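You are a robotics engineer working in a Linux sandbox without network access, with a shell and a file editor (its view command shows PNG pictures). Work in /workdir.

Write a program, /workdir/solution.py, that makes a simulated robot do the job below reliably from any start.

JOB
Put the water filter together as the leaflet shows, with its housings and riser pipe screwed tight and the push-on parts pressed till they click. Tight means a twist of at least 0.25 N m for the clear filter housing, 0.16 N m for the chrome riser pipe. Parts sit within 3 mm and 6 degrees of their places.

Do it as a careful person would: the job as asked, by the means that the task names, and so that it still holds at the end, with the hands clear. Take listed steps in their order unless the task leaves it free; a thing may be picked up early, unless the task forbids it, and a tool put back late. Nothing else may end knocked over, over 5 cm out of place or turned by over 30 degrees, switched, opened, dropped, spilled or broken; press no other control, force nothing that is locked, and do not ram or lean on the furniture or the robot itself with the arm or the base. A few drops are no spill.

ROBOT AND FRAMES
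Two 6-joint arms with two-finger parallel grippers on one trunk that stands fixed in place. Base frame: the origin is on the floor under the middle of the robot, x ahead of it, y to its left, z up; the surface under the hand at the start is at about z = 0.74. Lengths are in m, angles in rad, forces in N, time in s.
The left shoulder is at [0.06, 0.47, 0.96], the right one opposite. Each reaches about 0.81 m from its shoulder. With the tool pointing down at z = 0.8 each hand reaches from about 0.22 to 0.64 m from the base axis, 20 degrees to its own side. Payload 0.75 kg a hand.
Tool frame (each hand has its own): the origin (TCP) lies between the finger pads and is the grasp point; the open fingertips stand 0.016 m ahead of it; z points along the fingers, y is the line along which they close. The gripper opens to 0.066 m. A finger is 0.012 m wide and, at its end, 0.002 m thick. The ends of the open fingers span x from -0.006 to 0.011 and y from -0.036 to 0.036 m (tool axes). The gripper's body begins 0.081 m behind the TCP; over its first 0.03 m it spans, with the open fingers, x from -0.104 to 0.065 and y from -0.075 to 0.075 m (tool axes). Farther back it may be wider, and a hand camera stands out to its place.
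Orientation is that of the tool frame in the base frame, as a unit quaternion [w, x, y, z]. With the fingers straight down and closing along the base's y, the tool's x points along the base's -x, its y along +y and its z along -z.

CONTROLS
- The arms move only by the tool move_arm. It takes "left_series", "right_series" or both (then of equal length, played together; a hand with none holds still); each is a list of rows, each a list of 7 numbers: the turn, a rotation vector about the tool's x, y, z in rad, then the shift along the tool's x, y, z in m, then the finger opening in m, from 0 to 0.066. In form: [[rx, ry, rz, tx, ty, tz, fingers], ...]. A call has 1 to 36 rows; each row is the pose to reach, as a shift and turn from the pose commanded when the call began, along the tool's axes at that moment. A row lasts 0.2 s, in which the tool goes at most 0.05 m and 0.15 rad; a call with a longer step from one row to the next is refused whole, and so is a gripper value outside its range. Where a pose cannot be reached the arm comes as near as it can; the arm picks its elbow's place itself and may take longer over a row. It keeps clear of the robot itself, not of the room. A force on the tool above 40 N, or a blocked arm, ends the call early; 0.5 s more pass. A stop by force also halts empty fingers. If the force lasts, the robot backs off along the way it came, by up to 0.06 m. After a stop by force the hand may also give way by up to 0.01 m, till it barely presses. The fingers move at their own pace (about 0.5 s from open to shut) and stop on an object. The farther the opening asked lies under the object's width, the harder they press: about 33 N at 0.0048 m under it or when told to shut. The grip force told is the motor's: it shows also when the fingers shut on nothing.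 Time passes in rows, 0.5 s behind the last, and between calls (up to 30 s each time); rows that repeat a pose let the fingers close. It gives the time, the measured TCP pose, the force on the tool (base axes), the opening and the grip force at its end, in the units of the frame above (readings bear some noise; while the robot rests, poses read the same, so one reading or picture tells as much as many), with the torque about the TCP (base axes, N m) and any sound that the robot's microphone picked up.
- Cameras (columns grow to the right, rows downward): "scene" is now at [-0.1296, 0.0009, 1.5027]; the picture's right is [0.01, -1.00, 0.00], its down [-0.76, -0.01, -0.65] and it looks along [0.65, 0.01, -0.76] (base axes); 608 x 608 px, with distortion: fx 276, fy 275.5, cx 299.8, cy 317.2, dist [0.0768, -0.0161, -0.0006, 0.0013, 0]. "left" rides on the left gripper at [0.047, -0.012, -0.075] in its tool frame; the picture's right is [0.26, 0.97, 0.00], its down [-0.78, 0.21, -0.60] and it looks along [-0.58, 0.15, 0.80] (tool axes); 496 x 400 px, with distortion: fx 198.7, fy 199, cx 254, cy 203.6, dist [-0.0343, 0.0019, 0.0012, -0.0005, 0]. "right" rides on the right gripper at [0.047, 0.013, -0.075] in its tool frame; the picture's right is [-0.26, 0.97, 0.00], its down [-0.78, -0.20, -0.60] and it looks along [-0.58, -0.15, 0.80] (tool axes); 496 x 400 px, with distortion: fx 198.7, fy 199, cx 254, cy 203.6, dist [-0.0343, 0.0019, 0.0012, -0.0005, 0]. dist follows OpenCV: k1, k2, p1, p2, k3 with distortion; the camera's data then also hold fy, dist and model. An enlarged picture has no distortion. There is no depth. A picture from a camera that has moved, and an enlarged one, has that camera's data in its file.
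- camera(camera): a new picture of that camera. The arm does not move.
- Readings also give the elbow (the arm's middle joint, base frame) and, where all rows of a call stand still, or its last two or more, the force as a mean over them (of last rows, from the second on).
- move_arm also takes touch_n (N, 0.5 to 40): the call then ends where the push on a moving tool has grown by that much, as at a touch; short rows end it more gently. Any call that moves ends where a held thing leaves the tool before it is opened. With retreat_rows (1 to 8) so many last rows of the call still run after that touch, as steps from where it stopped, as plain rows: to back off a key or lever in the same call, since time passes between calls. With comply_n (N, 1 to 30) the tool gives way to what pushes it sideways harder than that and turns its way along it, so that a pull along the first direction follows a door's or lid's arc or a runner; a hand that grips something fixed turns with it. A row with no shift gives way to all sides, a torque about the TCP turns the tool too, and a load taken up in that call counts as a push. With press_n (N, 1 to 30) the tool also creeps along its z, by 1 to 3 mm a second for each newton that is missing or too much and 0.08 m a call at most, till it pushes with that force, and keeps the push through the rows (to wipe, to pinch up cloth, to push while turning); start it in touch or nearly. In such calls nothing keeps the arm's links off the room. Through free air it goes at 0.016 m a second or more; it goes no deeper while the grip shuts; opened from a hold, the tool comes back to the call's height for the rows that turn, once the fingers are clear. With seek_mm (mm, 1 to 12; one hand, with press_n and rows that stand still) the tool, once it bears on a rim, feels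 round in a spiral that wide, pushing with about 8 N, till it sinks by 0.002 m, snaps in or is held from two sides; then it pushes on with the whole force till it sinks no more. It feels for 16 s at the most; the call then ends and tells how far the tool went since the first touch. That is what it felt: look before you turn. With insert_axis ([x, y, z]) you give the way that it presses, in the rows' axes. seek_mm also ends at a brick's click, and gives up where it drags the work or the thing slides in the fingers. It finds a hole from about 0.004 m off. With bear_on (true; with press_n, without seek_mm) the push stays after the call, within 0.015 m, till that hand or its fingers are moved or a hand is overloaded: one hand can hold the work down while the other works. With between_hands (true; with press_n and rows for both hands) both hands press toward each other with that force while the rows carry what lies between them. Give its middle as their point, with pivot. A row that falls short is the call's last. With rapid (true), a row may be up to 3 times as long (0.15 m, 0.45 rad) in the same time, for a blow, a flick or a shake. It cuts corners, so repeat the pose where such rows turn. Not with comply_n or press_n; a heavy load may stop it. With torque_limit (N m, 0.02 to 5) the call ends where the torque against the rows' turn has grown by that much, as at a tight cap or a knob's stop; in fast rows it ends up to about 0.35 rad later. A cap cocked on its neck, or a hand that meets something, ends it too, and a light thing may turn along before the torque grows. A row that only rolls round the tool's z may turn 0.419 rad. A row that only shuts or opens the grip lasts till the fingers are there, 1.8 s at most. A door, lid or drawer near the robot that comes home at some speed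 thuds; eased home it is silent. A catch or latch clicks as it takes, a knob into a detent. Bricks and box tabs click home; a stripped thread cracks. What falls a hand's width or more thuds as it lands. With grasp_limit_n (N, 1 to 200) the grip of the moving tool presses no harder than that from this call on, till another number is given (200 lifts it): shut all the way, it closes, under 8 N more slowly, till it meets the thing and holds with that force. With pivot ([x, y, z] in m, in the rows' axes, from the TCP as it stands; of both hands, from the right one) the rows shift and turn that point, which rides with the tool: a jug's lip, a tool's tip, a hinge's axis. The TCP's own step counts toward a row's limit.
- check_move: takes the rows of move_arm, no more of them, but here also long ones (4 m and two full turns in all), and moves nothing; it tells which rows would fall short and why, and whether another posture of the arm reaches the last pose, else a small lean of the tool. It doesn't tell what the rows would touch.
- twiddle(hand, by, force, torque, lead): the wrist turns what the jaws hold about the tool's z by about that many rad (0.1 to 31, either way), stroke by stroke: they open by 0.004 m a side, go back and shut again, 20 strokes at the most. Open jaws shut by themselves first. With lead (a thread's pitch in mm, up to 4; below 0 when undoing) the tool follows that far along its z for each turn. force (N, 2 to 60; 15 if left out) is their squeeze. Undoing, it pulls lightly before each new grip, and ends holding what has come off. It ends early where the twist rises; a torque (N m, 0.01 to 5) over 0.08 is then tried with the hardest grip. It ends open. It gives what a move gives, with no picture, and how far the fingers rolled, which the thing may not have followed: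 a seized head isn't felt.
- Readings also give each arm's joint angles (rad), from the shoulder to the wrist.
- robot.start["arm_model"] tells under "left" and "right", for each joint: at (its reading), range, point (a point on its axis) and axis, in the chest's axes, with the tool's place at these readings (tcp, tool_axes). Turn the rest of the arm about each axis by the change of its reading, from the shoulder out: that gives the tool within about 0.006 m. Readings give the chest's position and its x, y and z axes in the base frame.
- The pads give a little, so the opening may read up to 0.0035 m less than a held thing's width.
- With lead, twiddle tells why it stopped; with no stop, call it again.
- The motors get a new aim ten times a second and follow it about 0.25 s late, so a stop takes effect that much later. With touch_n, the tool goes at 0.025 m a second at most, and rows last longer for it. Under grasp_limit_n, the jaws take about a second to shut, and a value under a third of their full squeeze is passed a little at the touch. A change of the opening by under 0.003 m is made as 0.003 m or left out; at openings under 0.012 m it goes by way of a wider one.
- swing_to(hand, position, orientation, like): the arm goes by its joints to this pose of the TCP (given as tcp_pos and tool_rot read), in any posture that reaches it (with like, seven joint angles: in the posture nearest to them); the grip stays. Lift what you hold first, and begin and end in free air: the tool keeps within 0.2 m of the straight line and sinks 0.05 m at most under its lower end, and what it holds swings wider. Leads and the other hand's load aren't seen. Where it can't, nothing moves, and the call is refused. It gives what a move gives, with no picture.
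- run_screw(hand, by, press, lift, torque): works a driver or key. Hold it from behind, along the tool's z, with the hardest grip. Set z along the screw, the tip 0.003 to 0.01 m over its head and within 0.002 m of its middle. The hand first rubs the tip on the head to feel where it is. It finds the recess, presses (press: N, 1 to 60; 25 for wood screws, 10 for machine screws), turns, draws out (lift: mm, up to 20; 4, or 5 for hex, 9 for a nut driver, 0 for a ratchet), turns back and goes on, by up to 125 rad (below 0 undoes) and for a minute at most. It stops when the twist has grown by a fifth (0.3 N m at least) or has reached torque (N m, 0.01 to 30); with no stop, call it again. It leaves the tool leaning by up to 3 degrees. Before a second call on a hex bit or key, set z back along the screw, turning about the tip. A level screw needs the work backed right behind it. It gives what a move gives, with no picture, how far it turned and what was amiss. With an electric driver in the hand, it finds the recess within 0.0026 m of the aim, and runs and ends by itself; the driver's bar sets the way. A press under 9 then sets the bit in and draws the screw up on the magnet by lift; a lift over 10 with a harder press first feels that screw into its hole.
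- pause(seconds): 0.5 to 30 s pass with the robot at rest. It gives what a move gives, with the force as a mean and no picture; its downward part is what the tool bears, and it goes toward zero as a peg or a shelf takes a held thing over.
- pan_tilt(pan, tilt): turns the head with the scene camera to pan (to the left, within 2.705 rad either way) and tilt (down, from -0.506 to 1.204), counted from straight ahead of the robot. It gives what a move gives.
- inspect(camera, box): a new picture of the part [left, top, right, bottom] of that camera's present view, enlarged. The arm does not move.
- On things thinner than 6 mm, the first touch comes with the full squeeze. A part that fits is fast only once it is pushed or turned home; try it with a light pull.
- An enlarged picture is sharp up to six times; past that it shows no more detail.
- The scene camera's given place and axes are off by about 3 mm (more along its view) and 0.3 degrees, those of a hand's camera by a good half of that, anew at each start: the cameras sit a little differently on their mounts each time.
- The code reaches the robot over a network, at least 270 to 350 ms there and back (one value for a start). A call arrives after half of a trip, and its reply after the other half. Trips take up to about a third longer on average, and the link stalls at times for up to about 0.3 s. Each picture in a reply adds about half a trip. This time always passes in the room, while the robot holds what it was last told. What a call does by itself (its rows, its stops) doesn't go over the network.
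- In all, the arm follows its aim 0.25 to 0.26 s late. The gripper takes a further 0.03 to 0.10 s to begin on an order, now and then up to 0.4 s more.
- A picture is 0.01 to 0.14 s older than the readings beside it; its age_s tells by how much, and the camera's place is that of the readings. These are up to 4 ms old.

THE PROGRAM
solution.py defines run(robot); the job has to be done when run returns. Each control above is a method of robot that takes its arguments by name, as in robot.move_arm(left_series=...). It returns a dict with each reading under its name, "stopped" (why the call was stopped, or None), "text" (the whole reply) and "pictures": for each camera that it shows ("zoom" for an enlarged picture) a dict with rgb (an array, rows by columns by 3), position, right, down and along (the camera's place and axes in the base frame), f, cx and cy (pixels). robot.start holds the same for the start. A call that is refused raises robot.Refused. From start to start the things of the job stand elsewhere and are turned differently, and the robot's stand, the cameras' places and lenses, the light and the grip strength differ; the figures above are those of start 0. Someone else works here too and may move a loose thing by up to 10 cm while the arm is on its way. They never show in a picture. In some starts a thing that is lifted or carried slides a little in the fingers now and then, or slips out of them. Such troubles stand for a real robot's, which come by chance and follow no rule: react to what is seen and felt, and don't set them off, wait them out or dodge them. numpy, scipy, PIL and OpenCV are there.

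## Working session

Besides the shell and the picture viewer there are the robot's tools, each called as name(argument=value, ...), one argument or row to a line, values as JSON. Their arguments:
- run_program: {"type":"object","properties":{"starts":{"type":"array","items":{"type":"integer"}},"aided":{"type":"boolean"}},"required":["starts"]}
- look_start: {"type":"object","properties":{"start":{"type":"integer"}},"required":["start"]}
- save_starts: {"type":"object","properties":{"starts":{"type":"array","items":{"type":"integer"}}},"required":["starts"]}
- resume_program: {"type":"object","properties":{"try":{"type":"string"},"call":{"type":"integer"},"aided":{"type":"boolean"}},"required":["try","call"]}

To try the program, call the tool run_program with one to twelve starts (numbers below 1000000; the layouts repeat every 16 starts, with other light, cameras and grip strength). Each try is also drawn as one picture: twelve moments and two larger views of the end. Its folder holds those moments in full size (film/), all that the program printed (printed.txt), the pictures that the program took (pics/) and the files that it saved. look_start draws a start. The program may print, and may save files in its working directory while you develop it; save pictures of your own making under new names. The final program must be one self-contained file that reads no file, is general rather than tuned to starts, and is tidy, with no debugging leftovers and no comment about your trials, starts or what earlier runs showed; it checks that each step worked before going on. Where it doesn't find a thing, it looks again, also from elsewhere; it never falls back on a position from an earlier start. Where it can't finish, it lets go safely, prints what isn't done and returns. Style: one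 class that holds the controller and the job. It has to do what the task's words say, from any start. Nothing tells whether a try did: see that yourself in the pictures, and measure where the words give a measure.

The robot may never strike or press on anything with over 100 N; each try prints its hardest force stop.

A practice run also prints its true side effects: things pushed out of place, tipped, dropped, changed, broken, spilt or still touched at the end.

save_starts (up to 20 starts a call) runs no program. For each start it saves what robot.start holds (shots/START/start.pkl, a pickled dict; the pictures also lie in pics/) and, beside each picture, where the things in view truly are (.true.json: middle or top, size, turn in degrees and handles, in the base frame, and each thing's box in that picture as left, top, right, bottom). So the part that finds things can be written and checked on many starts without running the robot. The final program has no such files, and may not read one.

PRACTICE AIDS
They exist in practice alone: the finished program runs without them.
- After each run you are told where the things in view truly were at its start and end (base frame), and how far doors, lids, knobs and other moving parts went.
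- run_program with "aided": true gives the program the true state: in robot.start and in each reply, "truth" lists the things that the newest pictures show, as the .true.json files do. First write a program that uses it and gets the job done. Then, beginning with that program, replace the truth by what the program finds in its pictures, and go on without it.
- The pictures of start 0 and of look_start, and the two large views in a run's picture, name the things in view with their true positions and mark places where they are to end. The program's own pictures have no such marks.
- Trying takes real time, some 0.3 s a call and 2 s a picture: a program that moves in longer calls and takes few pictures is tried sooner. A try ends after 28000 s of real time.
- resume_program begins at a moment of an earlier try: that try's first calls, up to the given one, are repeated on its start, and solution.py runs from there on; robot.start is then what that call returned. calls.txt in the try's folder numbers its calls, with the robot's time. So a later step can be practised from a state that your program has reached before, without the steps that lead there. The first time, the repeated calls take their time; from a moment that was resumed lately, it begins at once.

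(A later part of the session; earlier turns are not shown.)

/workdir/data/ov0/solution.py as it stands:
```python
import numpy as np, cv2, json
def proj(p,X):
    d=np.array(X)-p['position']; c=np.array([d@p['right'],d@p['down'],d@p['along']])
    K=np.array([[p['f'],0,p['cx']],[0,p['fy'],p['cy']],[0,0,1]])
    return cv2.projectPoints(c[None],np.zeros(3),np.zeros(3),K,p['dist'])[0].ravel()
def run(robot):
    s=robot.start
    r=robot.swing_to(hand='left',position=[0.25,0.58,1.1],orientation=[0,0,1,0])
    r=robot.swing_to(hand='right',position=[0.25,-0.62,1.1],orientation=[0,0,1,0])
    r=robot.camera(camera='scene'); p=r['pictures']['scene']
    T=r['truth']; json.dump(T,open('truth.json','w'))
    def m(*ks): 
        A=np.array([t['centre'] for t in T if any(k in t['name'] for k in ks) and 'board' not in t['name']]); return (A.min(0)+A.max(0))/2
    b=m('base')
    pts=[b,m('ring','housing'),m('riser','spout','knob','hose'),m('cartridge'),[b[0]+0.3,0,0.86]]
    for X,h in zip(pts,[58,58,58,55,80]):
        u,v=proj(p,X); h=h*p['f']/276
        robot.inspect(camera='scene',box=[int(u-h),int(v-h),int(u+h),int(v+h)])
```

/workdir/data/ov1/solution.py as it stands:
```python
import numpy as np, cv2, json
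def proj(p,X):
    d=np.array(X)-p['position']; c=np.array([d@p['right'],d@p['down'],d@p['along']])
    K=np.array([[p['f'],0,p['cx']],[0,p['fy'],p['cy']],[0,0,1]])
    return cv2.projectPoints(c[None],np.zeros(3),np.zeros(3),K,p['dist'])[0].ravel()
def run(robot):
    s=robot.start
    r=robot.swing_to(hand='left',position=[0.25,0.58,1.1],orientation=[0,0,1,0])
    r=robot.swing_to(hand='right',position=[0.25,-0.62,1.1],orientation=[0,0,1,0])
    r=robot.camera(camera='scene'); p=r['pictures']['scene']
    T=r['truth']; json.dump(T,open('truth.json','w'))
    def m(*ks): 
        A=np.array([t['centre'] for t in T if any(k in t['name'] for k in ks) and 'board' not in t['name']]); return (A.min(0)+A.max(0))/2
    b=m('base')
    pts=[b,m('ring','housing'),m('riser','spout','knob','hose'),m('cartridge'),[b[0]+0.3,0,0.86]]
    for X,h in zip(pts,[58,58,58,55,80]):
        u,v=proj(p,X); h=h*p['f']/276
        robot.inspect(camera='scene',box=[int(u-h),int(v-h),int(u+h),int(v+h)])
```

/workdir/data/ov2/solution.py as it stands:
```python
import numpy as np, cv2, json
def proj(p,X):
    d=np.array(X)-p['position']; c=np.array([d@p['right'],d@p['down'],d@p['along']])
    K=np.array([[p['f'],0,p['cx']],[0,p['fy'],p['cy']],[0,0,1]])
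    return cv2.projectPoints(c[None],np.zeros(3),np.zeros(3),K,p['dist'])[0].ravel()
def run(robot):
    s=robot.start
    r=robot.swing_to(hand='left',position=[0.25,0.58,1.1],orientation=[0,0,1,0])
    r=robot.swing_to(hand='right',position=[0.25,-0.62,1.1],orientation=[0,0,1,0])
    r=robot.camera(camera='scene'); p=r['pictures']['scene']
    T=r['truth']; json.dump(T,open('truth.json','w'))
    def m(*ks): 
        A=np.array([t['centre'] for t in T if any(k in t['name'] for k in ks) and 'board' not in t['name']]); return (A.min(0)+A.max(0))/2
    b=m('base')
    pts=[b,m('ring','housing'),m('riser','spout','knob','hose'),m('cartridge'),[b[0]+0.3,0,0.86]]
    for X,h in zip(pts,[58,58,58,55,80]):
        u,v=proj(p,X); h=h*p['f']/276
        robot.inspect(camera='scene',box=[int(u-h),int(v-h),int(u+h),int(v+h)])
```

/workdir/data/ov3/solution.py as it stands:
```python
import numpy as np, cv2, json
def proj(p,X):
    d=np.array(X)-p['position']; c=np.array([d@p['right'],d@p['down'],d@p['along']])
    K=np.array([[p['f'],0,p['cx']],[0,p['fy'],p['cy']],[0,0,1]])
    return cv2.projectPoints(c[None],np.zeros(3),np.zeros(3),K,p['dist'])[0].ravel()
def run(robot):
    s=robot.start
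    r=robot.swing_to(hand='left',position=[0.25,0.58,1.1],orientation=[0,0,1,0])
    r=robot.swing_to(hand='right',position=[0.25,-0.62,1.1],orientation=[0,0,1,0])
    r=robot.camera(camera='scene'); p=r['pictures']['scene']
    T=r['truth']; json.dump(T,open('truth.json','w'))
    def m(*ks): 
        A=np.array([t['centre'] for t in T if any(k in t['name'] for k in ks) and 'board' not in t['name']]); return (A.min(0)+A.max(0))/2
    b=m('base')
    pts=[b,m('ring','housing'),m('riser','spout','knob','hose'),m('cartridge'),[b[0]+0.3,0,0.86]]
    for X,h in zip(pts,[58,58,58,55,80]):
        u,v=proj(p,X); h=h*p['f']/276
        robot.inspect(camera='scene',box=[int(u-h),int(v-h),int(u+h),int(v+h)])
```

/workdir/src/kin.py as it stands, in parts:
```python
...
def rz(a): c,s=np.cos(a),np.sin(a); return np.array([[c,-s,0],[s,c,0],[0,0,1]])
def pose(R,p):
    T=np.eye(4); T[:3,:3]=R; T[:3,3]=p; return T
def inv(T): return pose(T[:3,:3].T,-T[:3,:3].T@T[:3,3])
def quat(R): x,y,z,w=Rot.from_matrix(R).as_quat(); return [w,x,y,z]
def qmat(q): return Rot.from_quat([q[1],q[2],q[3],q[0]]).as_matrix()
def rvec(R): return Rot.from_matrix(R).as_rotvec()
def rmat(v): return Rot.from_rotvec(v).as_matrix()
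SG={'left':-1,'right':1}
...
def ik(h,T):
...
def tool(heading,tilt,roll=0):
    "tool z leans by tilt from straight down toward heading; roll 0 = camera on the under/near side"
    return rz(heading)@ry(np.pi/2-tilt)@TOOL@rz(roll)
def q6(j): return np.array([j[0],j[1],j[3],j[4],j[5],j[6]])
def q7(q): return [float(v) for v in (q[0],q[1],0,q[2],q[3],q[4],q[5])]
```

View /workdir/tmp/a.png

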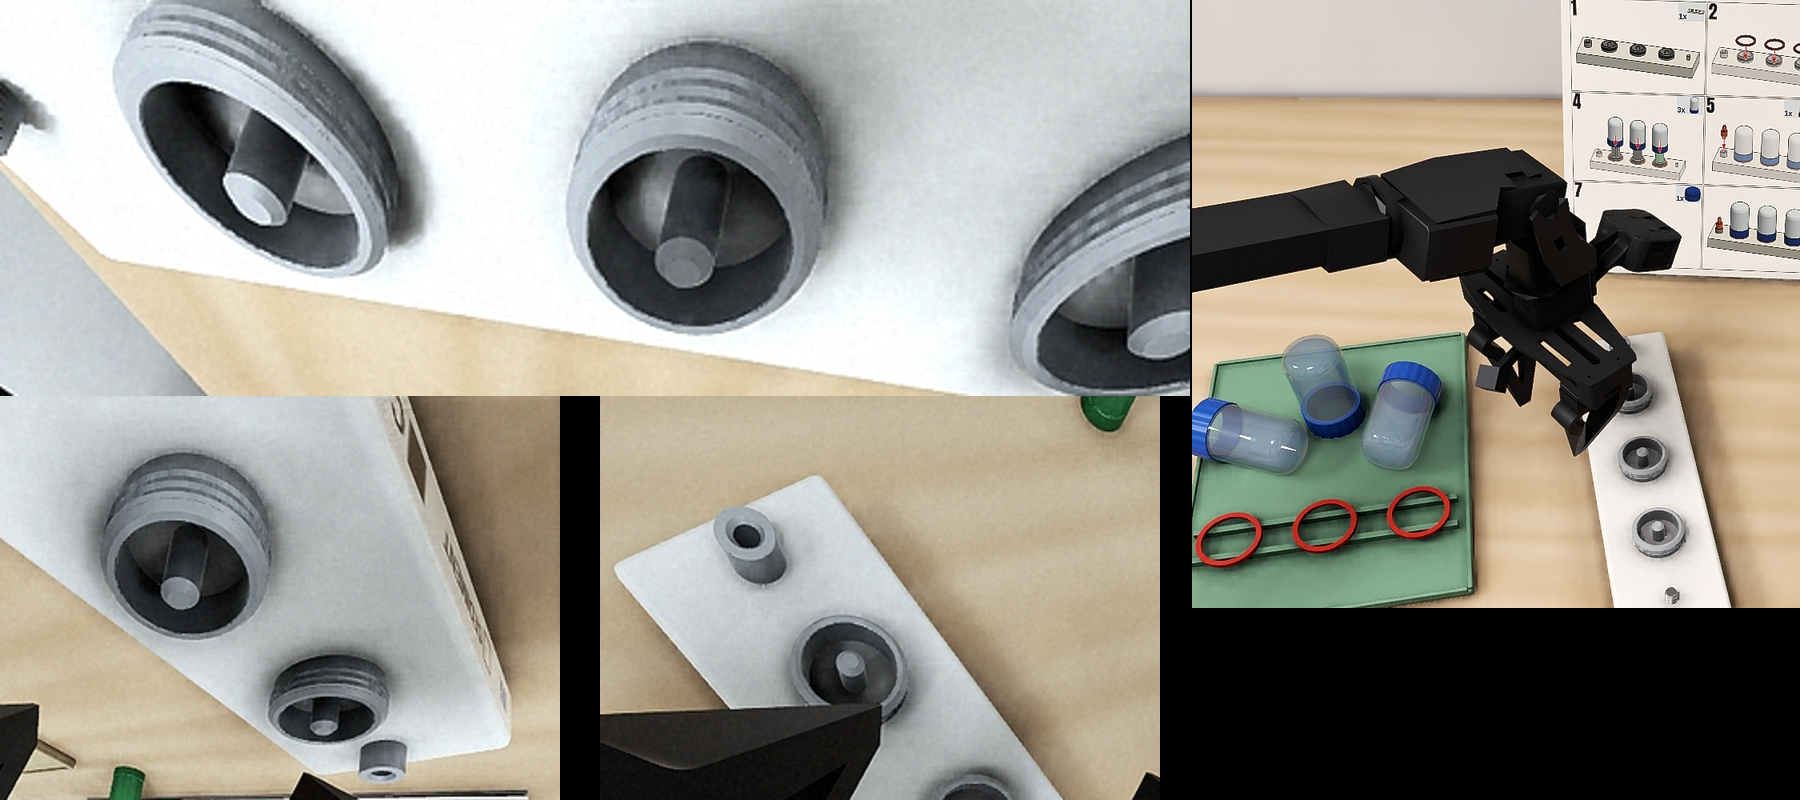

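```bash
cd /workdir; cat > src/vis0.py <<'EOF'
from kin import *
from scipy.ndimage import map_coordinates, gaussian_filter1d
def campose(p):
    R=np.column_stack([p['right'],p['down'],p['along']]); U,_,V=np.linalg.svd(R); return pose(U@V,p['position'])
def proj(p,C,X):
    c=(X-C[:3,3])@C[:3,:3]; z=np.maximum(c[...,2],1e-3); x,y=c[...,0]/z,c[...,1]/z
    if 'dist' in p:
        k1,k2,p1,p2,k3=p['dist']; r=np.minimum(x*x+y*y,4); k=1+r*(k1+r*(k2+r*k3))
        x,y=x*k+2*p1*x*y+p2*(r+2*x*x),y*k+p1*(r+2*y*y)+2*p2*x*y
    return np.stack([p['f']*x+p['cx'],p.get('fy',p['f'])*y+p['cy']],-1)
def circle(c,r,n=40):
    a=np.arange(n)*2*np.pi/n; u=np.c_[np.cos(a),np.sin(a),0*a]
    return np.array(c)+r*u, np.c_[-u[:,1],u[:,0],0*a]
def rod(a,b,r,eye,n,sides=(1,-1)):
    a,b=np.array(a,float),np.array(b,float); d=(b-a)/np.linalg.norm(b-a); e=eye-a; e=e-d*(e@d); D=np.linalg.norm(e); e/=D
    k=min(r/D,1); P=[]
    for s in sides:
        o=r*(k*e+s*np.sqrt(1-k*k)*np.cross(d,e)); P.append(a+o+(b-a)*((np.arange(n)+.5)/n)[:,None])
    P=np.vstack(P); return P,np.tile(d,(len(P),1))
def profiles(img,uv,nrm,L,step=0.5):
    s=np.arange(-L,L+step/2,step); t=np.c_[-nrm[:,1],nrm[:,0]]; acc=0
    for k in (-1,0,1):
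        q=(uv+k*t)[:,None]+s[None,:,None]*nrm[:,None]
        acc=acc+cv2.remap(img,q[...,0].astype(np.float32),q[...,1].astype(np.float32),cv2.INTER_LINEAR,borderMode=cv2.BORDER_REPLICATE)
    g=gaussian_filter1d(acc/3,1.4,axis=1,order=1)/step
    return s,g
def delta(x): return pose(rmat(x[:3]),x[3:6])
EOF
cat > tmp/ba.py <<'EOF'
import sys; sys.path.insert(0,'/workdir/src')
from vis0 import *
import pickle,json,glob
from PIL import Image
from scipy.optimize import least_squares
np.set_printoptions(precision=2,suppress=True,linewidth=170)
names=['pitch','h','rin','zb','rtop','rout','zout','rsp','zsp','sx','rso','rsi','zso','tx','rst','zst','rho']
G0=np.array([78,32,17.5,48,20,21.5,46,4.5,47,-136,9,5,46,136,5,44,2.5])
def model(g,eye):
    g=dict(zip(names,g/1000)); E=[]
    for k in (-1,0,1):
        x=k*g['pitch']
        P,T=circle([x,0,g['zb']],g['rin']); N=P-[x,0,g['zb']]; E.append((P,T,-1,np.ones(len(P),bool)))
        P,T=circle([x,0,g['zout']],g['rout']); N=(P-[x,0,g['zout']])/g['rout']; v=eye-P; v/=np.linalg.norm(v,axis=1)[:,None]
        E.append((P,T,1,((N*v).sum(1)<-0.05)))
        P,T=circle([x,0,g['zsp']],g['rsp'],16); N=(P-[x,0,g['zsp']]); E.append((P,T,-1,np.ones(16,bool)))
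    P,T=circle([g['sx'],0,g['zso']],g['rso'],24); v=eye-P; E.append((P,T,0,np.ones(24,bool)))
    P,T=rod([g['sx'],0,g['h']+.003],[g['sx'],0,g['zso']-.002],g['rso'],eye,5); E.append((P,T,0,np.ones(10,bool)))
    P,T=rod([g['tx'],0,g['h']+.003],[g['tx'],0,g['zst']-.002],g['rst'],eye,5); E.append((P,T,0,np.ones(10,bool)))
    P,T=circle([g['tx'],0,g['zst']],g['rst'],16); N=P-[g['tx'],0,g['zst']]; E.append((P,T,0,(N*(eye-P)).sum(1)<0))
    r=g['rho']; a,b,z=.158-r,.045-r,g['h']-r
    for A,B,n,N in (([-.15,b,z],[.15,b,z],50,[0,1,0]),([.15,-b,z],[-.15,-b,z],50,[0,-1,0]),([a,.038,z],[a,-.038,z],15,[1,0,0]),([-a,-.038,z],[-a,.038,z],15,[-1,0,0])):
        P,T=rod(A,B,r,eye,n,(1,-1)); o=P-np.array(A); up=(o@np.array(N)*0+ (o@np.array(N)))>0
        E.append((P,T,0,up&((eye-P)@np.array(N)<0)))
    return np.vstack([e[0] for e in E]),np.vstack([e[1] for e in E]),np.concatenate([np.full(len(e[0]),e[2]) for e in E]),np.concatenate([e[3] for e in E])
def corr(p,C,g,L):
    P,T,pol,vis=model(g,C[:3,3]); uv=proj(p,C,P); t=proj(p,C,P+1e-4*T)-uv; t/=np.linalg.norm(t,axis=1)[:,None]+1e-12
    n=np.c_[t[:,1],-t[:,0]]; H,W=p['rgb'].shape[:2]
    n*=np.where((( proj(p,C,P+1e-4*np.cross(T,[0,0,1.]))-uv)*n).sum(1)<0,-1,1)[:,None]
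    vis=vis&(uv[:,0]>4)&(uv[:,0]<W-4)&(uv[:,1]>4)&(uv[:,1]<H-4)
    if 'mask' in p: vis&=~p['mask'][np.clip(uv[:,1].astype(int),0,H-1),np.clip(uv[:,0].astype(int),0,W-1)]
    s,gr=profiles(p['rgb'].astype(np.float32),uv,n,L)
    m=np.linalg.norm(gr,axis=2); lum=gr.sum(2)*pol[:,None]; m[lum*np.array([1])<0]*=0
    pol_=pol
    return P,uv,n,vis,s,m
def solve(p,C,g,sig):
    for L,sg in ((30,1),(8,.25),(4,.08)):
        P,uv,n,vis,s,m=corr(p,C,g,L)
        J=np.array([((proj(p,C@delta(e*1e-5),P)-uv)*n).sum(1)/1e-5 for e in np.eye(6)]).T[vis]; m=m[vis]; m=m/(m+8)
        mu=np.zeros(6); S=np.diag((sig*sg)**2); rng=np.random.default_rng(0)
        for it in range(14):
            X=rng.multivariate_normal(mu,S,1500); o=X@J.T; spread=np.median(o.std(0))
            mm=gaussian_filter1d(m,max(spread*0.5,.5),axis=1)
            sc=mm[np.arange(len(J))[None],np.clip(np.round((o+L)*2).astype(int),0,len(s)-1)].sum(1)
            el=X[np.argsort(-sc)[:80]]; mu=el.mean(0); S=np.cov(el.T)*1.5+1e-14*np.eye(6)
        C=C@delta(mu)
    return C
if __name__=='__main__':
    Lg=pickle.load(open('/workdir/data/exp1.pkl','rb'))
    B=pose(rz(np.radians(-168)),[.436,.074,.74])
    V=[]
    cams=[r['pictures']['left'] for t,r,T in Lg if t=='cam']; rd=[r for t,r,T in Lg if t=='move']
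    mask=cv2.dilate((np.max([p['rgb'].max(2) for p in cams],0)<90).astype(np.uint8),np.ones((7,7)))>0
    for p in cams: p['mask']=mask; V.append([p,inv(B)@campose(p)])
    g=G0.astype(float)
    g=np.array([78,32,17.5,48,20,21.5,46,4.5,47,-136,9,5,46,136,5,44,2.5],float)
    for v in V: v[1]=solve(v[0],v[1],g,np.array([.04]*3+[.005]*3))
    for i in range(16):
        f=sorted(glob.glob(f'/workdir/data/ov{i}/pics/*_zoom.png'))[0]; p=json.load(open(f[:-3]+'json')); p['rgb']=np.array(Image.open(f))[...,:3]
        t=json.load(open(f'/workdir/data/ov{i}/truth.json'))[0]; Bi=pose(rz(np.radians(t['yaw'])),[*t['centre'][:2],.74])
        if i%3==0: V.append([p,solve(p,inv(Bi)@campose(p),g,np.array([.005]*3+[.004]*3))])
    for it in range(5):
        O=[]
        for p,C in V:
            P,uv,n,vis,s,m=corr(p,C,g,4 if it<3 else 2.5); k=m.argmax(1); ok=vis&(m.max(1)>4)&(k>0)&(k<len(s)-1); k=np.clip(k,1,len(s)-2); r=np.arange(len(k))
            a,b,c=m[r,k-1],m[r,k],m[r,k+1]; off=s[k]+.25*(a-c)/(a-2*b+c-1e-9)
            O.append((ok,uv+off[:,None]*n,n))
        def res(x):
            out=[(x[:len(g)]-G0)*.05]
            for j,((p,C),(ok,q,n)) in enumerate(zip(V,O)):
                D=C@delta(x[len(g)+6*j:][:6]*1e-3); P=model(x[:len(g)],D[:3,3])[0]
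                out.append(((proj(p,D,P)-q)*n).sum(1)[ok])
            return np.concatenate(out)
        r=least_squares(res,np.r_[g,np.zeros(6*len(V))],loss='cauchy',f_scale=.4,max_nfev=8,diff_step=None)
        for j,v in enumerate(V): v[1]=v[1]@delta(r.x[len(g)+6*j:][:6]*1e-3)
        g=r.x[:len(g)]; print(dict(zip(names,g.round(2).tolist())),np.median(abs(r.fun)))
    W=np.zeros((1200,1984,3),np.uint8)
    for k,((p,C),r) in enumerate(zip(V,rd)):
        Tr=pose(qmat(r['left_tool_rot']),r['left_tcp_pos']); Tt=B@C@inv(campose(p))@Tr
        print(k,'dpos',(Tt[:3,3]-Tr[:3,3])*1e3,'drot base',np.degrees(rvec(Tt[:3,:3]@Tr[:3,:3].T)),'tool',np.degrees(rvec(Tr[:3,:3].T@Tt[:3,:3])),q6(r['left_joint angles']), np.degrees(min(ik('left',Tt),key=lambda q:abs(q-q6(r['left_joint angles'])).sum())-q6(r['left_joint angles'])))
        im=p['rgb'].copy(); P,uv,n,vis,s,m=corr(p,C,g,3)
        for u in uv[vis]: im[int(round(u[1])),int(round(u[0]))]=(255,0,0)
        W[k//4*400:k//4*400+400,k%4*496:k%4*496+496]=im
    Image.fromarray(W).save('/workdir/tmp/a.png')
EOF
time python3 tmp/ba.py
```

```text
{'pitch': 77.6, 'h': 32.59, 'rin': 18.75, 'zb': 46.91, 'rtop': 20.0, 'rout': 21.17, 'zout': 44.96, 'rsp': 4.64, 'zsp': 49.01, 'sx': -135.64, 'rso': 9.5, 'rsi': 5.0, 'zso': 46.46, 'tx': 136.54, 'rst': 4.71, 'zst': 44.51, 'rho': 4.06} 0.6371505716918195
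{'pitch': 77.53, 'h': 31.03, 'rin': 19.06, 'zb': 46.71, 'rtop': 20.0, 'rout': 21.4, 'zout': 44.48, 'rsp': 4.93, 'zsp': 49.09, 'sx': -135.4, 'rso': 9.76, 'rsi': 5.0, 'zso': 46.68, 'tx': 137.2, 'rst': 4.85, 'zst': 43.81, 'rho': 2.25} 0.47813962041656866
{'pitch': 77.56, 'h': 31.94, 'rin': 19.15, 'zb': 46.83, 'rtop': 20.0, 'rout': 21.52, 'zout': 44.37, 'rsp': 4.93, 'zsp': 49.28, 'sx': -135.37, 'rso': 9.82, 'rsi': 5.0, 'zso': 46.99, 'tx': 137.32, 'rst': 4.82, 'zst': 44.09, 'rho': 3.11} 0.39864742062999375
{'pitch': 77.76, 'h': 31.85, 'rin': 19.2, 'zb': 46.8, 'rtop': 20.0, 'rout': 21.53, 'zout': 44.66, 'rsp': 4.94, 'zsp': 49.18, 'sx': -135.66, 'rso': 9.87, 'rsi': 5.0, 'zso': 46.91, 'tx': 137.65, 'rst': 4.92, 'zst': 43.69, 'rho': 2.63} 0.22772759700874423
{'pitch': 77.79, 'h': 31.67, 'rin': 19.22, 'zb': 46.8, 'rtop': 20.0, 'rout': 21.54, 'zout': 44.75, 'rsp': 4.93, 'zsp': 49.25, 'sx': -135.73, 'rso': 9.88, 'rsi': 5.0, 'zso': 46.96, 'tx': 137.63, 'rst': 4.99, 'zst': 43.68, 'rho': 2.24} 0.21268195109030347
0 dpos [5.78 3.77 1.61] drot base [ 1.71  1.53 -0.29] tool [-0.08  2.29  0.29] [0.81 0.49 1.42 0.   1.24 0.01] [-0.76  1.57 -3.1  -0.08  3.73 -1.07]
1 dpos [-2.1   4.25  3.15] drot base [1.76 0.14 1.04] tool [ 1.37  1.1  -1.05] [ 0.82  0.53  1.46 -0.    1.16 -1.56] [ 0.21 -0.21 -0.29 -1.07  2.03  1.84]
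2 dpos [5.15 8.26 0.69] drot base [ 0.96  1.62 -0.23] tool [-1.81  0.5   0.23] [0.81 0.52 1.47 0.   1.16 1.58] [-1.28  0.63 -1.27  0.5   2.53 -1.64]
3 dpos [1.29 6.41 0.73] drot base [ 1.06  1.33 -0.24] tool [ 0.08 -1.7   0.25] [ 0.81  0.78  1.    0.    1.37 -2.96] [-0.67  0.49 -1.09  0.18  2.41 -0.83]
4 dpos [3.63 3.47 2.74] drot base [3.05 0.15 1.01] tool [-2.25  2.3  -0.09] [ 0.81  0.55  1.57 -0.01  0.6   0.02] [ 0.31  0.53 -2.32 -3.71  4.26  3.4 ]
5 dpos [-13.09   3.27 -14.62] drot base [-6.97 -2.64  2.64] tool [ 0.28 -6.85 -3.94] [ 0.81  0.47  1.87 -0.18  0.03  0.18] [  1.02   1.03   7.22  14.9  -15.24 -10.15]
6 dpos [ 3.5   5.07 -4.56] drot base [ 1.14  1.23 -0.11] tool [ 0.16 -1.67  0.01] [ 0.81  0.43  1.86 -0.08  0.07 -2.87] [-0.91  0.44 -0.65  7.94  2.06 -8.57]
7 dpos [ 3.42 -6.88  5.2 ] drot base [ 3.36  2.19 -1.18] tool [ 2.38  3.35 -0.73] [ 0.6   0.6   1.64  1.07  0.73 -1.75] [ 0.73  1.27 -5.62 -8.82  4.   10.18]
8 dpos [-43.74   5.48   0.22] drot base [-3.51 -1.44  0.92] tool [ 1.86 -1.4  -3.14] [ 1.03  0.61  1.61 -1.04  0.78  1.76] [ 4.72 -4.45  9.33 -5.98 -0.35 13.91]
9 dpos [ 7.18 -0.61 10.22] drot base [ 3.45  2.24 -0.22] tool [-0.8   4.03  0.23] [ 0.73  0.17  1.92 -0.    1.07 -0.07] [-0.09  2.23 -5.44 -1.22  7.05  0.28]
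10 dpos [ 5.5   3.2  -1.49] drot base [ 1.34  1.23 -0.12] tool [0.01 1.82 0.13] [ 0.81  0.62  1.43 -0.    0.58  0.01] [-0.71  0.94 -2.17  0.67  2.97 -1.25]
11 dpos [5.93 3.43 1.71] drot base [ 1.74  1.55 -0.28] tool [-0.1   2.33  0.28] [ 0.81  0.48  1.43 -0.    1.24  0.01] [-0.74  1.67 -3.22 -0.03  3.91 -0.99]
real	1m13.684s
user	1m23.392s
sys	0m0.356s
```

View /workdir/tmp/a.png

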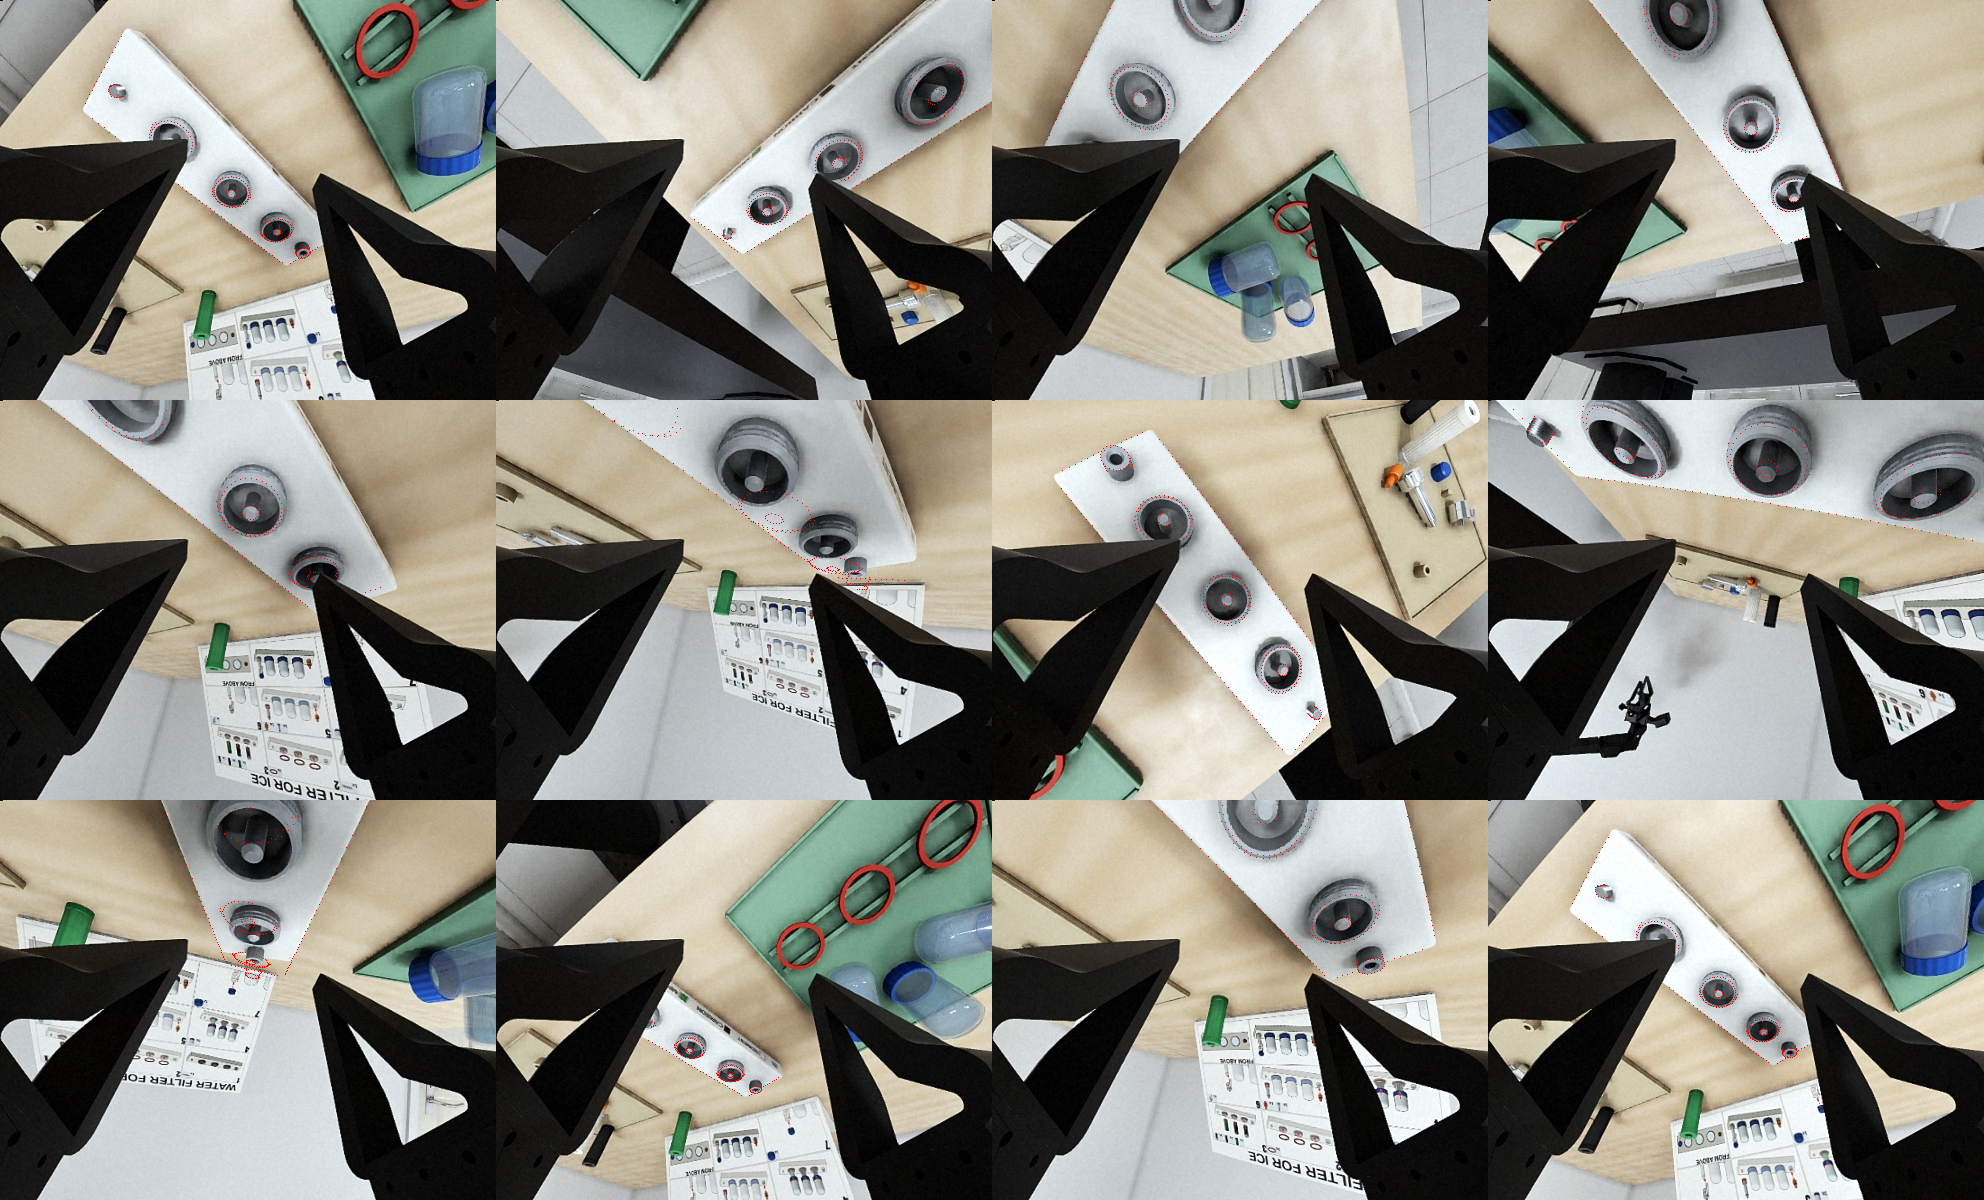

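```bash
cd /workdir
cat > src/dev.py <<'EOF'
import pickle,time
np.set_printoptions(precision=1,suppress=True,linewidth=170)
class Dev:
    def __init__(s,robot):
        s.robot=robot; s.r=robot.start; s.cmd={h:s.at(h) for h in SG}; s.op={h:s.r[h+'_opening'] for h in SG}
    def at(s,h): return pose(qmat(s.r[h+'_tool_rot']),s.r[h+'_tcp_pos'])
    def note(s,r):
        return ' | '.join(l for l in r['text'].split('\n') if not l.startswith(('left_','right_','chest','head pan','time_s')) and 'joints allow' not in l)
    def show(s,h,tag=''):
        T=s.at(h); r=s.r
        print(tag,'t',r['time_s'],'pos',T[:3,3]*1e3,'err',(T[:3,3]-s.cmd[h][:3,3])*1e3,np.degrees(rvec(T[:3,:3]@s.cmd[h][:3,:3].T)),'F',r[h+'_ft_force'],'M',r[h+'_moment'],'op',r[h+'_opening'],r[h+'_grip_force'],r['stopped'] or '',s.note(r))
    def swing(s,h,T):
        q0=q6(s.r[h+'_joint angles']); q=min(ik(h,T),key=lambda q:abs(q[3])+0*abs(q-q0).sum())
        s.r=s.robot.swing_to(hand=h,position=[float(v) for v in T[:3,3]],orientation=quat(T[:3,:3]),like=q7(q)); s.cmd[h]=T.copy()
    def move(s,h,T,op=None,step=0.03,turn=0.12,hold=0,**kw):
        if op is not None: s.op[h]=op
        D=inv(s.cmd[h])@T; v=rvec(D[:3,:3]); d=D[:3,3]
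        n=int(min(36-hold,max(1,np.ceil(np.linalg.norm(d)/step),np.ceil(np.linalg.norm(v)/turn))))
        rows=[[float(x) for x in (*(v*min(k/n,1)),*(d*min(k/n,1)),s.op[h])] for k in range(1,n+1+hold)]
        s.r=s.robot.move_arm(**{h+'_series':rows},**kw); s.cmd[h]=T.copy()
        if s.r['stopped'] or 'press_n' in kw: s.cmd[h]=s.at(h)
        return s.r
    def shift(s,h,d,**kw):
        T=s.cmd[h].copy(); T[:3,3]+=d; return s.move(h,T,**kw)
    def grip(s,h,op,**kw): return s.move(h,s.cmd[h],op=op,**kw)
    def truth(s,name,cam='scene'):
        r=s.robot.camera(camera=cam); return [(t['centre'],t['yaw'],t['tilt']) for t in r['truth'] if name in t['name']]
EOF
cat > src/exp2.py <<'EOF'
def run(robot):
    s=Dev(robot); h='left'
    T=pose(tool(np.radians(-46),np.radians(25),0),[0.431,0.070,0.88])
    s.swing(h,T); s.show(h,'swing')
    for d in ([1,0,0],)*5+([-1,0,0],)*6+([0,1,0],)*4+([0,0,1],)*4+([0,0,-1],)*6+([1,-4,2],):
        s.shift(h,np.array(d)*1e-3); s.show(h,str(d))
    s.r=robot.pause(seconds=3); s.show(h,'pause')
    s.shift(h,[0,0,-0.07]); s.show(h,'down')
    s.shift(h,[0,0,-0.04],touch_n=5,step=0.004); s.show(h,'touch'); print(s.r['text'])
    s.shift(h,[0,0,0.0]); s.show(h,'zero')
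    s.shift(h,[0,0,0.004]); s.show(h,'up')
    s.grip(h,0.0); s.show(h,'shut')
    print(s.truth('base'))
    s.shift(h,[0,0,0.03],step=0.005,hold=3); s.show(h,'lift')
    print(s.truth('base'))
    T=s.cmd[h].copy(); T[:3,:3]=rz(0.7)@T[:3,:3]; T[:3,3]+=[-0.05,-0.04,0]
    s.move(h,T,step=0.01,turn=0.05); s.show(h,'moved')
    print(s.truth('base'))
    s.shift(h,[0,0,-0.03],step=0.005); s.show(h,'down')
    s.grip(h,0.066); s.shift(h,[0,0,0.1]); s.show(h,'away')
    print(s.truth('base'))
EOF
cat src/kin.py src/dev.py src/exp2.py > solution.py
```

```text
(no output)
```

run_program(
  starts=[0],
  aided=true,
)

```text
start 0: the program ran to its end; ended at 53 s after 42 calls; force stops 0; side effects: none; picture: runs/007_start0/film.png
truly, at the start (base frame, m): white filter base middle [0.436, 0.074, 0.764], turned -168.0 degrees; red seal ring middle [0.362, 0.417, 0.757], turned 101.0 degrees; white sediment cartridge middle [0.511, -0.276, 0.788], turned 48.0 degrees; red seal ring middle [0.377, 0.34, 0.757], turned 101.0 degrees; black carbon cartridge middle [0.573, -0.324, 0.788], turned 89.0 degrees; red seal ring middle [0.391, 0.264, 0.757], turned 101.0 degrees; green mineral cartridge middle [0.632, -0.122, 0.78], turned 44.0 degrees; clear filter housing middle [0.457, 0.421, 0.774], turned -16.0 degrees; clear filter housing middle [0.505, 0.364, 0.793], turned 101.0 degrees; clear filter housing middle [0.481, 0.295, 0.774], turned 90.0 degrees; chrome riser pipe middle [0.441, -0.253, 0.759], turned -98.0 degrees; chrome swivel spout middle [0.387, -0.354, 0.757], turned -108.0 degrees; blue tap knob middle [0.47, -0.336, 0.756], turned 129.0 degrees; orange hose connector middle [0.49, -0.22, 0.757], turned 30.0 degrees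; green housing board middle [0.446, 0.353, 0.747], turned -79.0 degrees; beige cartridge board middle [0.445, -0.275, 0.751], turned -90.0 degrees
truly, at the end (base frame, m): white filter base middle [0.43, 0.08, 0.764], turned -169.0 degrees; red seal ring middle [0.362, 0.417, 0.757], turned 101.0 degrees; white sediment cartridge middle [0.511, -0.276, 0.788], turned 48.0 degrees; red seal ring middle [0.377, 0.34, 0.757], turned 101.0 degrees; black carbon cartridge middle [0.573, -0.324, 0.788], turned 89.0 degrees; red seal ring middle [0.391, 0.264, 0.757], turned 101.0 degrees; green mineral cartridge middle [0.632, -0.122, 0.78], turned 44.0 degrees; clear filter housing middle [0.457, 0.421, 0.774], turned -16.0 degrees; clear filter housing middle [0.505, 0.364, 0.793], turned 101.0 degrees; clear filter housing middle [0.481, 0.295, 0.774], turned 90.0 degrees; chrome riser pipe middle [0.441, -0.253, 0.759], turned -98.0 degrees; chrome swivel spout middle [0.387, -0.354, 0.757], turned -108.0 degrees; blue tap knob middle [0.47, -0.336, 0.756], turned 129.0 degrees; orange hose connector middle [0.49, -0.22, 0.757], turned 30.0 degrees; green housing board middle [0.446, 0.353, 0.747], turned -79.0 degrees; beige cartridge board middle [0.445, -0.275, 0.751], turned -90.0 degrees
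nged by as much as was asked; the commanded pose now lies on the row's line, as far along as the tool got stopped in row 7 (left hand): the force on the tool changed by as much as was asked; the commanded pose now lies on the row's line, as far along as the tool got
time_s: 36.0
left_tcp_pos: [0.4319, 0.0707, 0.7914]
left_tool_rot: [0.199, 0.38, 0.899, -0.085]
left_ft_force: [1.4, -1.0, -0.2]
left_moment: [-0.05, -0.11, 0.06]
left_opening: 0.066
left_grip_force: 0.0
left_joint angles: [0.824, 0.651, 0.0, 1.606, -0.019, 0.449, 0.038]
left_elbow: [0.216, 0.3021, 1.162]
right_tcp_pos: [0.27, -0.102, 1.0785]
right_tool_rot: [-0.003, -0.002, 1.0, -0.006]
right_ft_force: [-0.6, 0.8, -1.0]
right_moment: [-0.02, 0.0, 0.01]
right_opening: 0.066
right_grip_force: 0.2
right_joint angles: [1.052, 0.243, 0.0, 1.192, 0.002, 1.724, 1.047]
right_elbow: [0.1239, -0.3571, 1.2371]
left joints allow a turn about the tool's z of: [2.967, -2.967]
chest position: [-0.0001, -0.0, 0.96]
chest axes: [[1.0, 0.0, 0.0001], [0.0, 1.0, 0.0], [-0.0001, 0.0, 1.0]]
head pan, tilt: [0.012, 0.866]
stopped in row 7 (left hand): the force on the tool changed by as much as was asked; the commanded pose now lies on the row's line, as far along as the tool got
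zero t 37.1 pos [431.8  70.7 791.4] err [-0.1  0.   0. ] [0. 0. 0.] F [1.3, -2.5, -1.4] M [-0.05, -0.07, 0.03] op 0.066 0.2  
up t 38.1 pos [431.4  71.2 791.3] err [-0.5  0.5 -4.1] [ 0.2  0.  -0.2] F [2.7, -3.5, -2.6] M [-0.2, -0.19, 0.02] op 0.066 0.1  
shut t 39.8 pos [429.2  70.8 791.3] err [-2.7  0.1 -4.1] [ 0.5  0.4 -0.2] F [0.3, -1.1, 0.8] M [0.02, -0.59, 0.19] op 0.0409 32.9  
[([0.436, 0.074, 0.764], -168.0, 0)]
lift t 43.1 pos [423.9  78.  792.9] err [ -8.    7.3 -32.5] [ 2.8  2.5 -0.4] F [12.2, -13.3, -17.2] M [-0.23, -0.24, -0.02] op 0.0407 33.0  
[([0.43, 0.081, 0.764], -170.0, 0)]
moved t 46.7 pos [395.1  46.9 817.6] err [0. 0. 0.] [0. 0. 0.] F [-1.9, 3.7, -1.6] M [-0.23, -0.16, -0.15] op 0.0 24.3 stopped in row 10 (left hand): the held thing left the tool; the commanded pose is now the measured one stopped in row 10 (left hand): the held thing left the tool; the commanded pose is now the measured one
[([0.43, 0.079, 0.764], -169.0, 0)]
down t 49.2 pos [396.4  44.6 794. ] err [ 1.3 -2.3  6.4] [-0.3 -0.2  0.2] F [-1.4, 0.6, 3.2] M [0.23, 0.14, 0.14] op 0.0 24.3  
away t 52.3 pos [394.5  51.1 874.8] err [ -0.6   4.2 -12.8] [0.9 0.6 0.2] F [1.0, -0.7, -6.3] M [-0.12, -0.14, -0.12] op 0.066 0.1  
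[([0.43, 0.08, 0.764], -169.0, 0)]
```

```bash
cd /workdir; cat $(ls -d runs/* | tail -1)/printed.txt | grep -v -E '^(right_|chest|head|left_)'
```

```text
swing t 1.8 pos [427.1  75.5 871.8] err [-3.9  5.5 -8.2] [ 1.2  1.2 -0. ] F [-6.3, 7.4, 1.6] M [0.19, 0.11, -0.02] op 0.066 0.1  
[1, 0, 0] t 2.8 pos [428.1  75.  871.5] err [-3.9  5.  -8.5] [ 1.1  1.1 -0.1] F [-5.8, 5.3, -0.4] M [0.17, 0.03, -0.04] op 0.066 0.0  
[1, 0, 0] t 3.9 pos [428.7  74.  871.6] err [-4.3  4.  -8.4] [ 1.   1.  -0.1] F [-6.0, 7.1, 0.8] M [0.03, -0.05, -0.04] op 0.066 0.0  
[1, 0, 0] t 4.9 pos [429.3  73.2 872.4] err [-4.7  3.2 -7.6] [ 0.9  0.9 -0.2] F [-7.9, 8.0, 1.4] M [-0.05, -0.2, -0.02] op 0.066 0.1  
[1, 0, 0] t 5.9 pos [430.7  73.7 871.9] err [-4.3  3.7 -8.1] [ 0.9  0.9 -0.2] F [-7.4, 7.3, 0.5] M [-0.09, -0.19, -0.03] op 0.066 0.1  
[1, 0, 0] t 6.9 pos [431.4  72.9 871.6] err [-4.6  2.9 -8.4] [ 0.8  0.8 -0.2] F [-7.4, 6.9, 0.2] M [-0.11, -0.23, -0.02] op 0.066 0.2  
[-1, 0, 0] t 7.9 pos [431.5  72.8 871.7] err [-3.5  2.8 -8.3] [ 0.8  0.8 -0.2] F [-7.4, 7.3, 1.1] M [-0.15, -0.18, -0.03] op 0.066 0.0  
[-1, 0, 0] t 9.0 pos [431.5  72.7 871.6] err [-2.5  2.7 -8.4] [ 0.8  0.8 -0.2] F [0.0, 0.5, 0.9] M [0.08, 0.01, 0.05] op 0.066 0.0  
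[-1, 0, 0] t 10.0 pos [431.5  72.8 871.5] err [-1.5  2.8 -8.5] [ 0.8  0.8 -0.2] F [-0.4, 0.8, 1.5] M [0.06, 0.05, -0.01] op 0.066 0.1  
[-1, 0, 0] t 11.0 pos [431.5  72.8 871.4] err [-0.5  2.8 -8.6] [ 0.9  0.9 -0.1] F [1.9, -1.2, 0.7] M [-0.03, 0.02, 0.0] op 0.066 0.0  
[-1, 0, 0] t 12.2 pos [430.4  73.5 870.1] err [-0.6  3.5 -9.9] [0.9 1.  0. ] F [5.1, -4.9, 1.7] M [0.15, 0.24, 0.01] op 0.066 0.2  
[-1, 0, 0] t 13.2 pos [429.6  73.4 868.7] err [ -0.4   3.4 -11.3] [1.  1.  0.2] F [4.0, -5.3, 1.2] M [0.14, 0.22, 0.01] op 0.066 0.1  
[0, 1, 0] t 14.3 pos [429.4  73.6 868.4] err [ -0.6   2.6 -11.6] [0.9 1.  0. ] F [5.8, -4.9, -0.9] M [0.06, 0.12, 0.05] op 0.066 0.0  
[0, 1, 0] t 15.3 pos [428.   75.1 866.3] err [ -2.    3.1 -13.7] [1.1 1.2 0.1] F [5.5, -7.1, -1.5] M [0.16, 0.2, 0.0] op 0.066 0.1  
[0, 1, 0] t 16.3 pos [427.6  76.  865.1] err [ -2.4   3.  -14.9] [1.2 1.3 0.1] F [6.7, -6.9, -1.1] M [0.2, 0.16, 0.06] op 0.066 0.1  
[0, 1, 0] t 17.3 pos [427.2  76.4 864.6] err [ -2.8   2.4 -15.4] [ 1.4  1.3 -0. ] F [6.1, -7.4, -1.2] M [0.21, 0.16, 0.0] op 0.066 0.1  
[0, 0, 1] t 18.4 pos [426.9  76.7 864.2] err [ -3.1   2.7 -16.8] [ 1.4  1.3 -0. ] F [5.1, -5.6, -2.6] M [0.09, 0.02, -0.01] op 0.066 0.0  
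[0, 0, 1] t 19.4 pos [426.9  76.7 864.4] err [ -3.1   2.7 -17.6] [ 1.4  1.3 -0. ] F [4.7, -6.2, -4.0] M [-0.08, -0.13, 0.02] op 0.066 0.1  
[0, 0, 1] t 20.4 pos [426.7  76.9 864.4] err [ -3.3   2.9 -18.6] [ 1.4  1.3 -0. ] F [4.9, -5.2, -4.4] M [-0.19, -0.17, 0.0] op 0.066 0.1  
[0, 0, 1] t 21.4 pos [426.6  77.  864.5] err [ -3.4   3.  -19.5] [ 1.5  1.4 -0. ] F [4.9, -5.8, -5.0] M [-0.17, -0.21, 0.0] op 0.066 0.0  
[0, 0, -1] t 22.4 pos [426.6  77.  864.7] err [ -3.4   3.  -18.3] [ 1.5  1.4 -0. ] F [5.2, -5.7, -4.0] M [-0.03, -0.11, -0.03] op 0.066 0.0  
[0, 0, -1] t 23.4 pos [426.6  77.1 864.8] err [ -3.4   3.1 -17.2] [ 1.4  1.3 -0. ] F [5.2, -6.5, -1.7] M [0.25, 0.1, 0.02] op 0.066 0.0  
[0, 0, -1] t 24.5 pos [426.8  76.9 865. ] err [ -3.2   2.9 -16. ] [ 1.4  1.3 -0. ] F [6.0, -6.7, -1.3] M [0.23, 0.16, -0.03] op 0.066 0.1  
[0, 0, -1] t 25.5 pos [426.8  76.9 865.3] err [ -3.2   2.9 -14.7] [ 1.3  1.3 -0. ] F [5.1, -5.3, -1.0] M [0.24, 0.18, 0.0] op 0.066 0.1  
[0, 0, -1] t 26.5 pos [427.   76.7 865.4] err [ -3.    2.7 -13.6] [ 1.2  1.2 -0. ] F [3.2, -4.0, -0.3] M [0.2, 0.12, 0.01] op 0.066 0.1  
[0, 0, -1] t 27.5 pos [427.3  76.4 865.5] err [ -2.7   2.4 -12.5] [ 1.2  1.1 -0. ] F [3.9, -5.7, -0.1] M [0.17, 0.13, 0.02] op 0.066 0.0  
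[1, -4, 2] t 28.6 pos [428.1  75.5 867.1] err [ -2.9   5.5 -12.9] [0.9 1.  0. ] F [-5.6, 6.8, -2.0] M [-0.22, -0.19, -0.01] op 0.066 0.0  
pause t 32.4 pos [428.5  74.8 868.1] err [ -2.5   4.8 -11.9] [0.8 0.9 0. ] F [-3.8, 4.1, -1.0] M [-0.23, -0.12, 0.01] op 0.066 0.0  
down t 33.8 pos [430.4  72.2 807.3] err [-0.6  2.2 -2.7] [0.3 0.5 0.1] F [1.5, -2.0, 3.1] M [0.14, 0.2, 0.02] op 0.066 0.0  
touch t 36.0 pos [431.9  70.7 791.4] err [0. 0. 0.] [0. 0. 0.] F [1.4, -1.0, -0.2] M [-0.05, -0.11, 0.06] op 0.066 0.0 stopped in row 7 (left hand): the force on the tool changed by as much as was asked; the commanded pose now lies on the row's line, as far along as the tool got stopped in row 7 (left hand): the force on the tool changed by as much as was asked; the commanded pose now lies on the row's line, as far along as the tool got
time_s: 36.0
left joints allow a turn about the tool's z of: [2.967, -2.967]
stopped in row 7 (left hand): the force on the tool changed by as much as was asked; the commanded pose now lies on the row's line, as far along as the tool got
zero t 37.1 pos [431.8  70.7 791.4] err [-0.1  0.   0. ] [0. 0. 0.] F [1.3, -2.5, -1.4] M [-0.05, -0.07, 0.03] op 0.066 0.2  
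up t 38.1 pos [431.4  71.2 791.3] err [-0.5  0.5 -4.1] [ 0.2  0.  -0.2] F [2.7, -3.5, -2.6] M [-0.2, -0.19, 0.02] op 0.066 0.1  
shut t 39.8 pos [429.2  70.8 791.3] err [-2.7  0.1 -4.1] [ 0.5  0.4 -0.2] F [0.3, -1.1, 0.8] M [0.02, -0.59, 0.19] op 0.0409 32.9  
[([0.436, 0.074, 0.764], -168.0, 0)]
lift t 43.1 pos [423.9  78.  792.9] err [ -8.    7.3 -32.5] [ 2.8  2.5 -0.4] F [12.2, -13.3, -17.2] M [-0.23, -0.24, -0.02] op 0.0407 33.0  
[([0.43, 0.081, 0.764], -170.0, 0)]
moved t 46.7 pos [395.1  46.9 817.6] err [0. 0. 0.] [0. 0. 0.] F [-1.9, 3.7, -1.6] M [-0.23, -0.16, -0.15] op 0.0 24.3 stopped in row 10 (left hand): the held thing left the tool; the commanded pose is now the measured one stopped in row 10 (left hand): the held thing left the tool; the commanded pose is now the measured one
[([0.43, 0.079, 0.764], -169.0, 0)]
down t 49.2 pos [396.4  44.6 794. ] err [ 1.3 -2.3  6.4] [-0.3 -0.2  0.2] F [-1.4, 0.6, 3.2] M [0.23, 0.14, 0.14] op 0.0 24.3  
away t 52.3 pos [394.5  51.1 874.8] err [ -0.6   4.2 -12.8] [0.9 0.6 0.2] F [1.0, -0.7, -6.3] M [-0.12, -0.14, -0.12] op 0.066 0.1  
[([0.43, 0.08, 0.764], -169.0, 0)]
```

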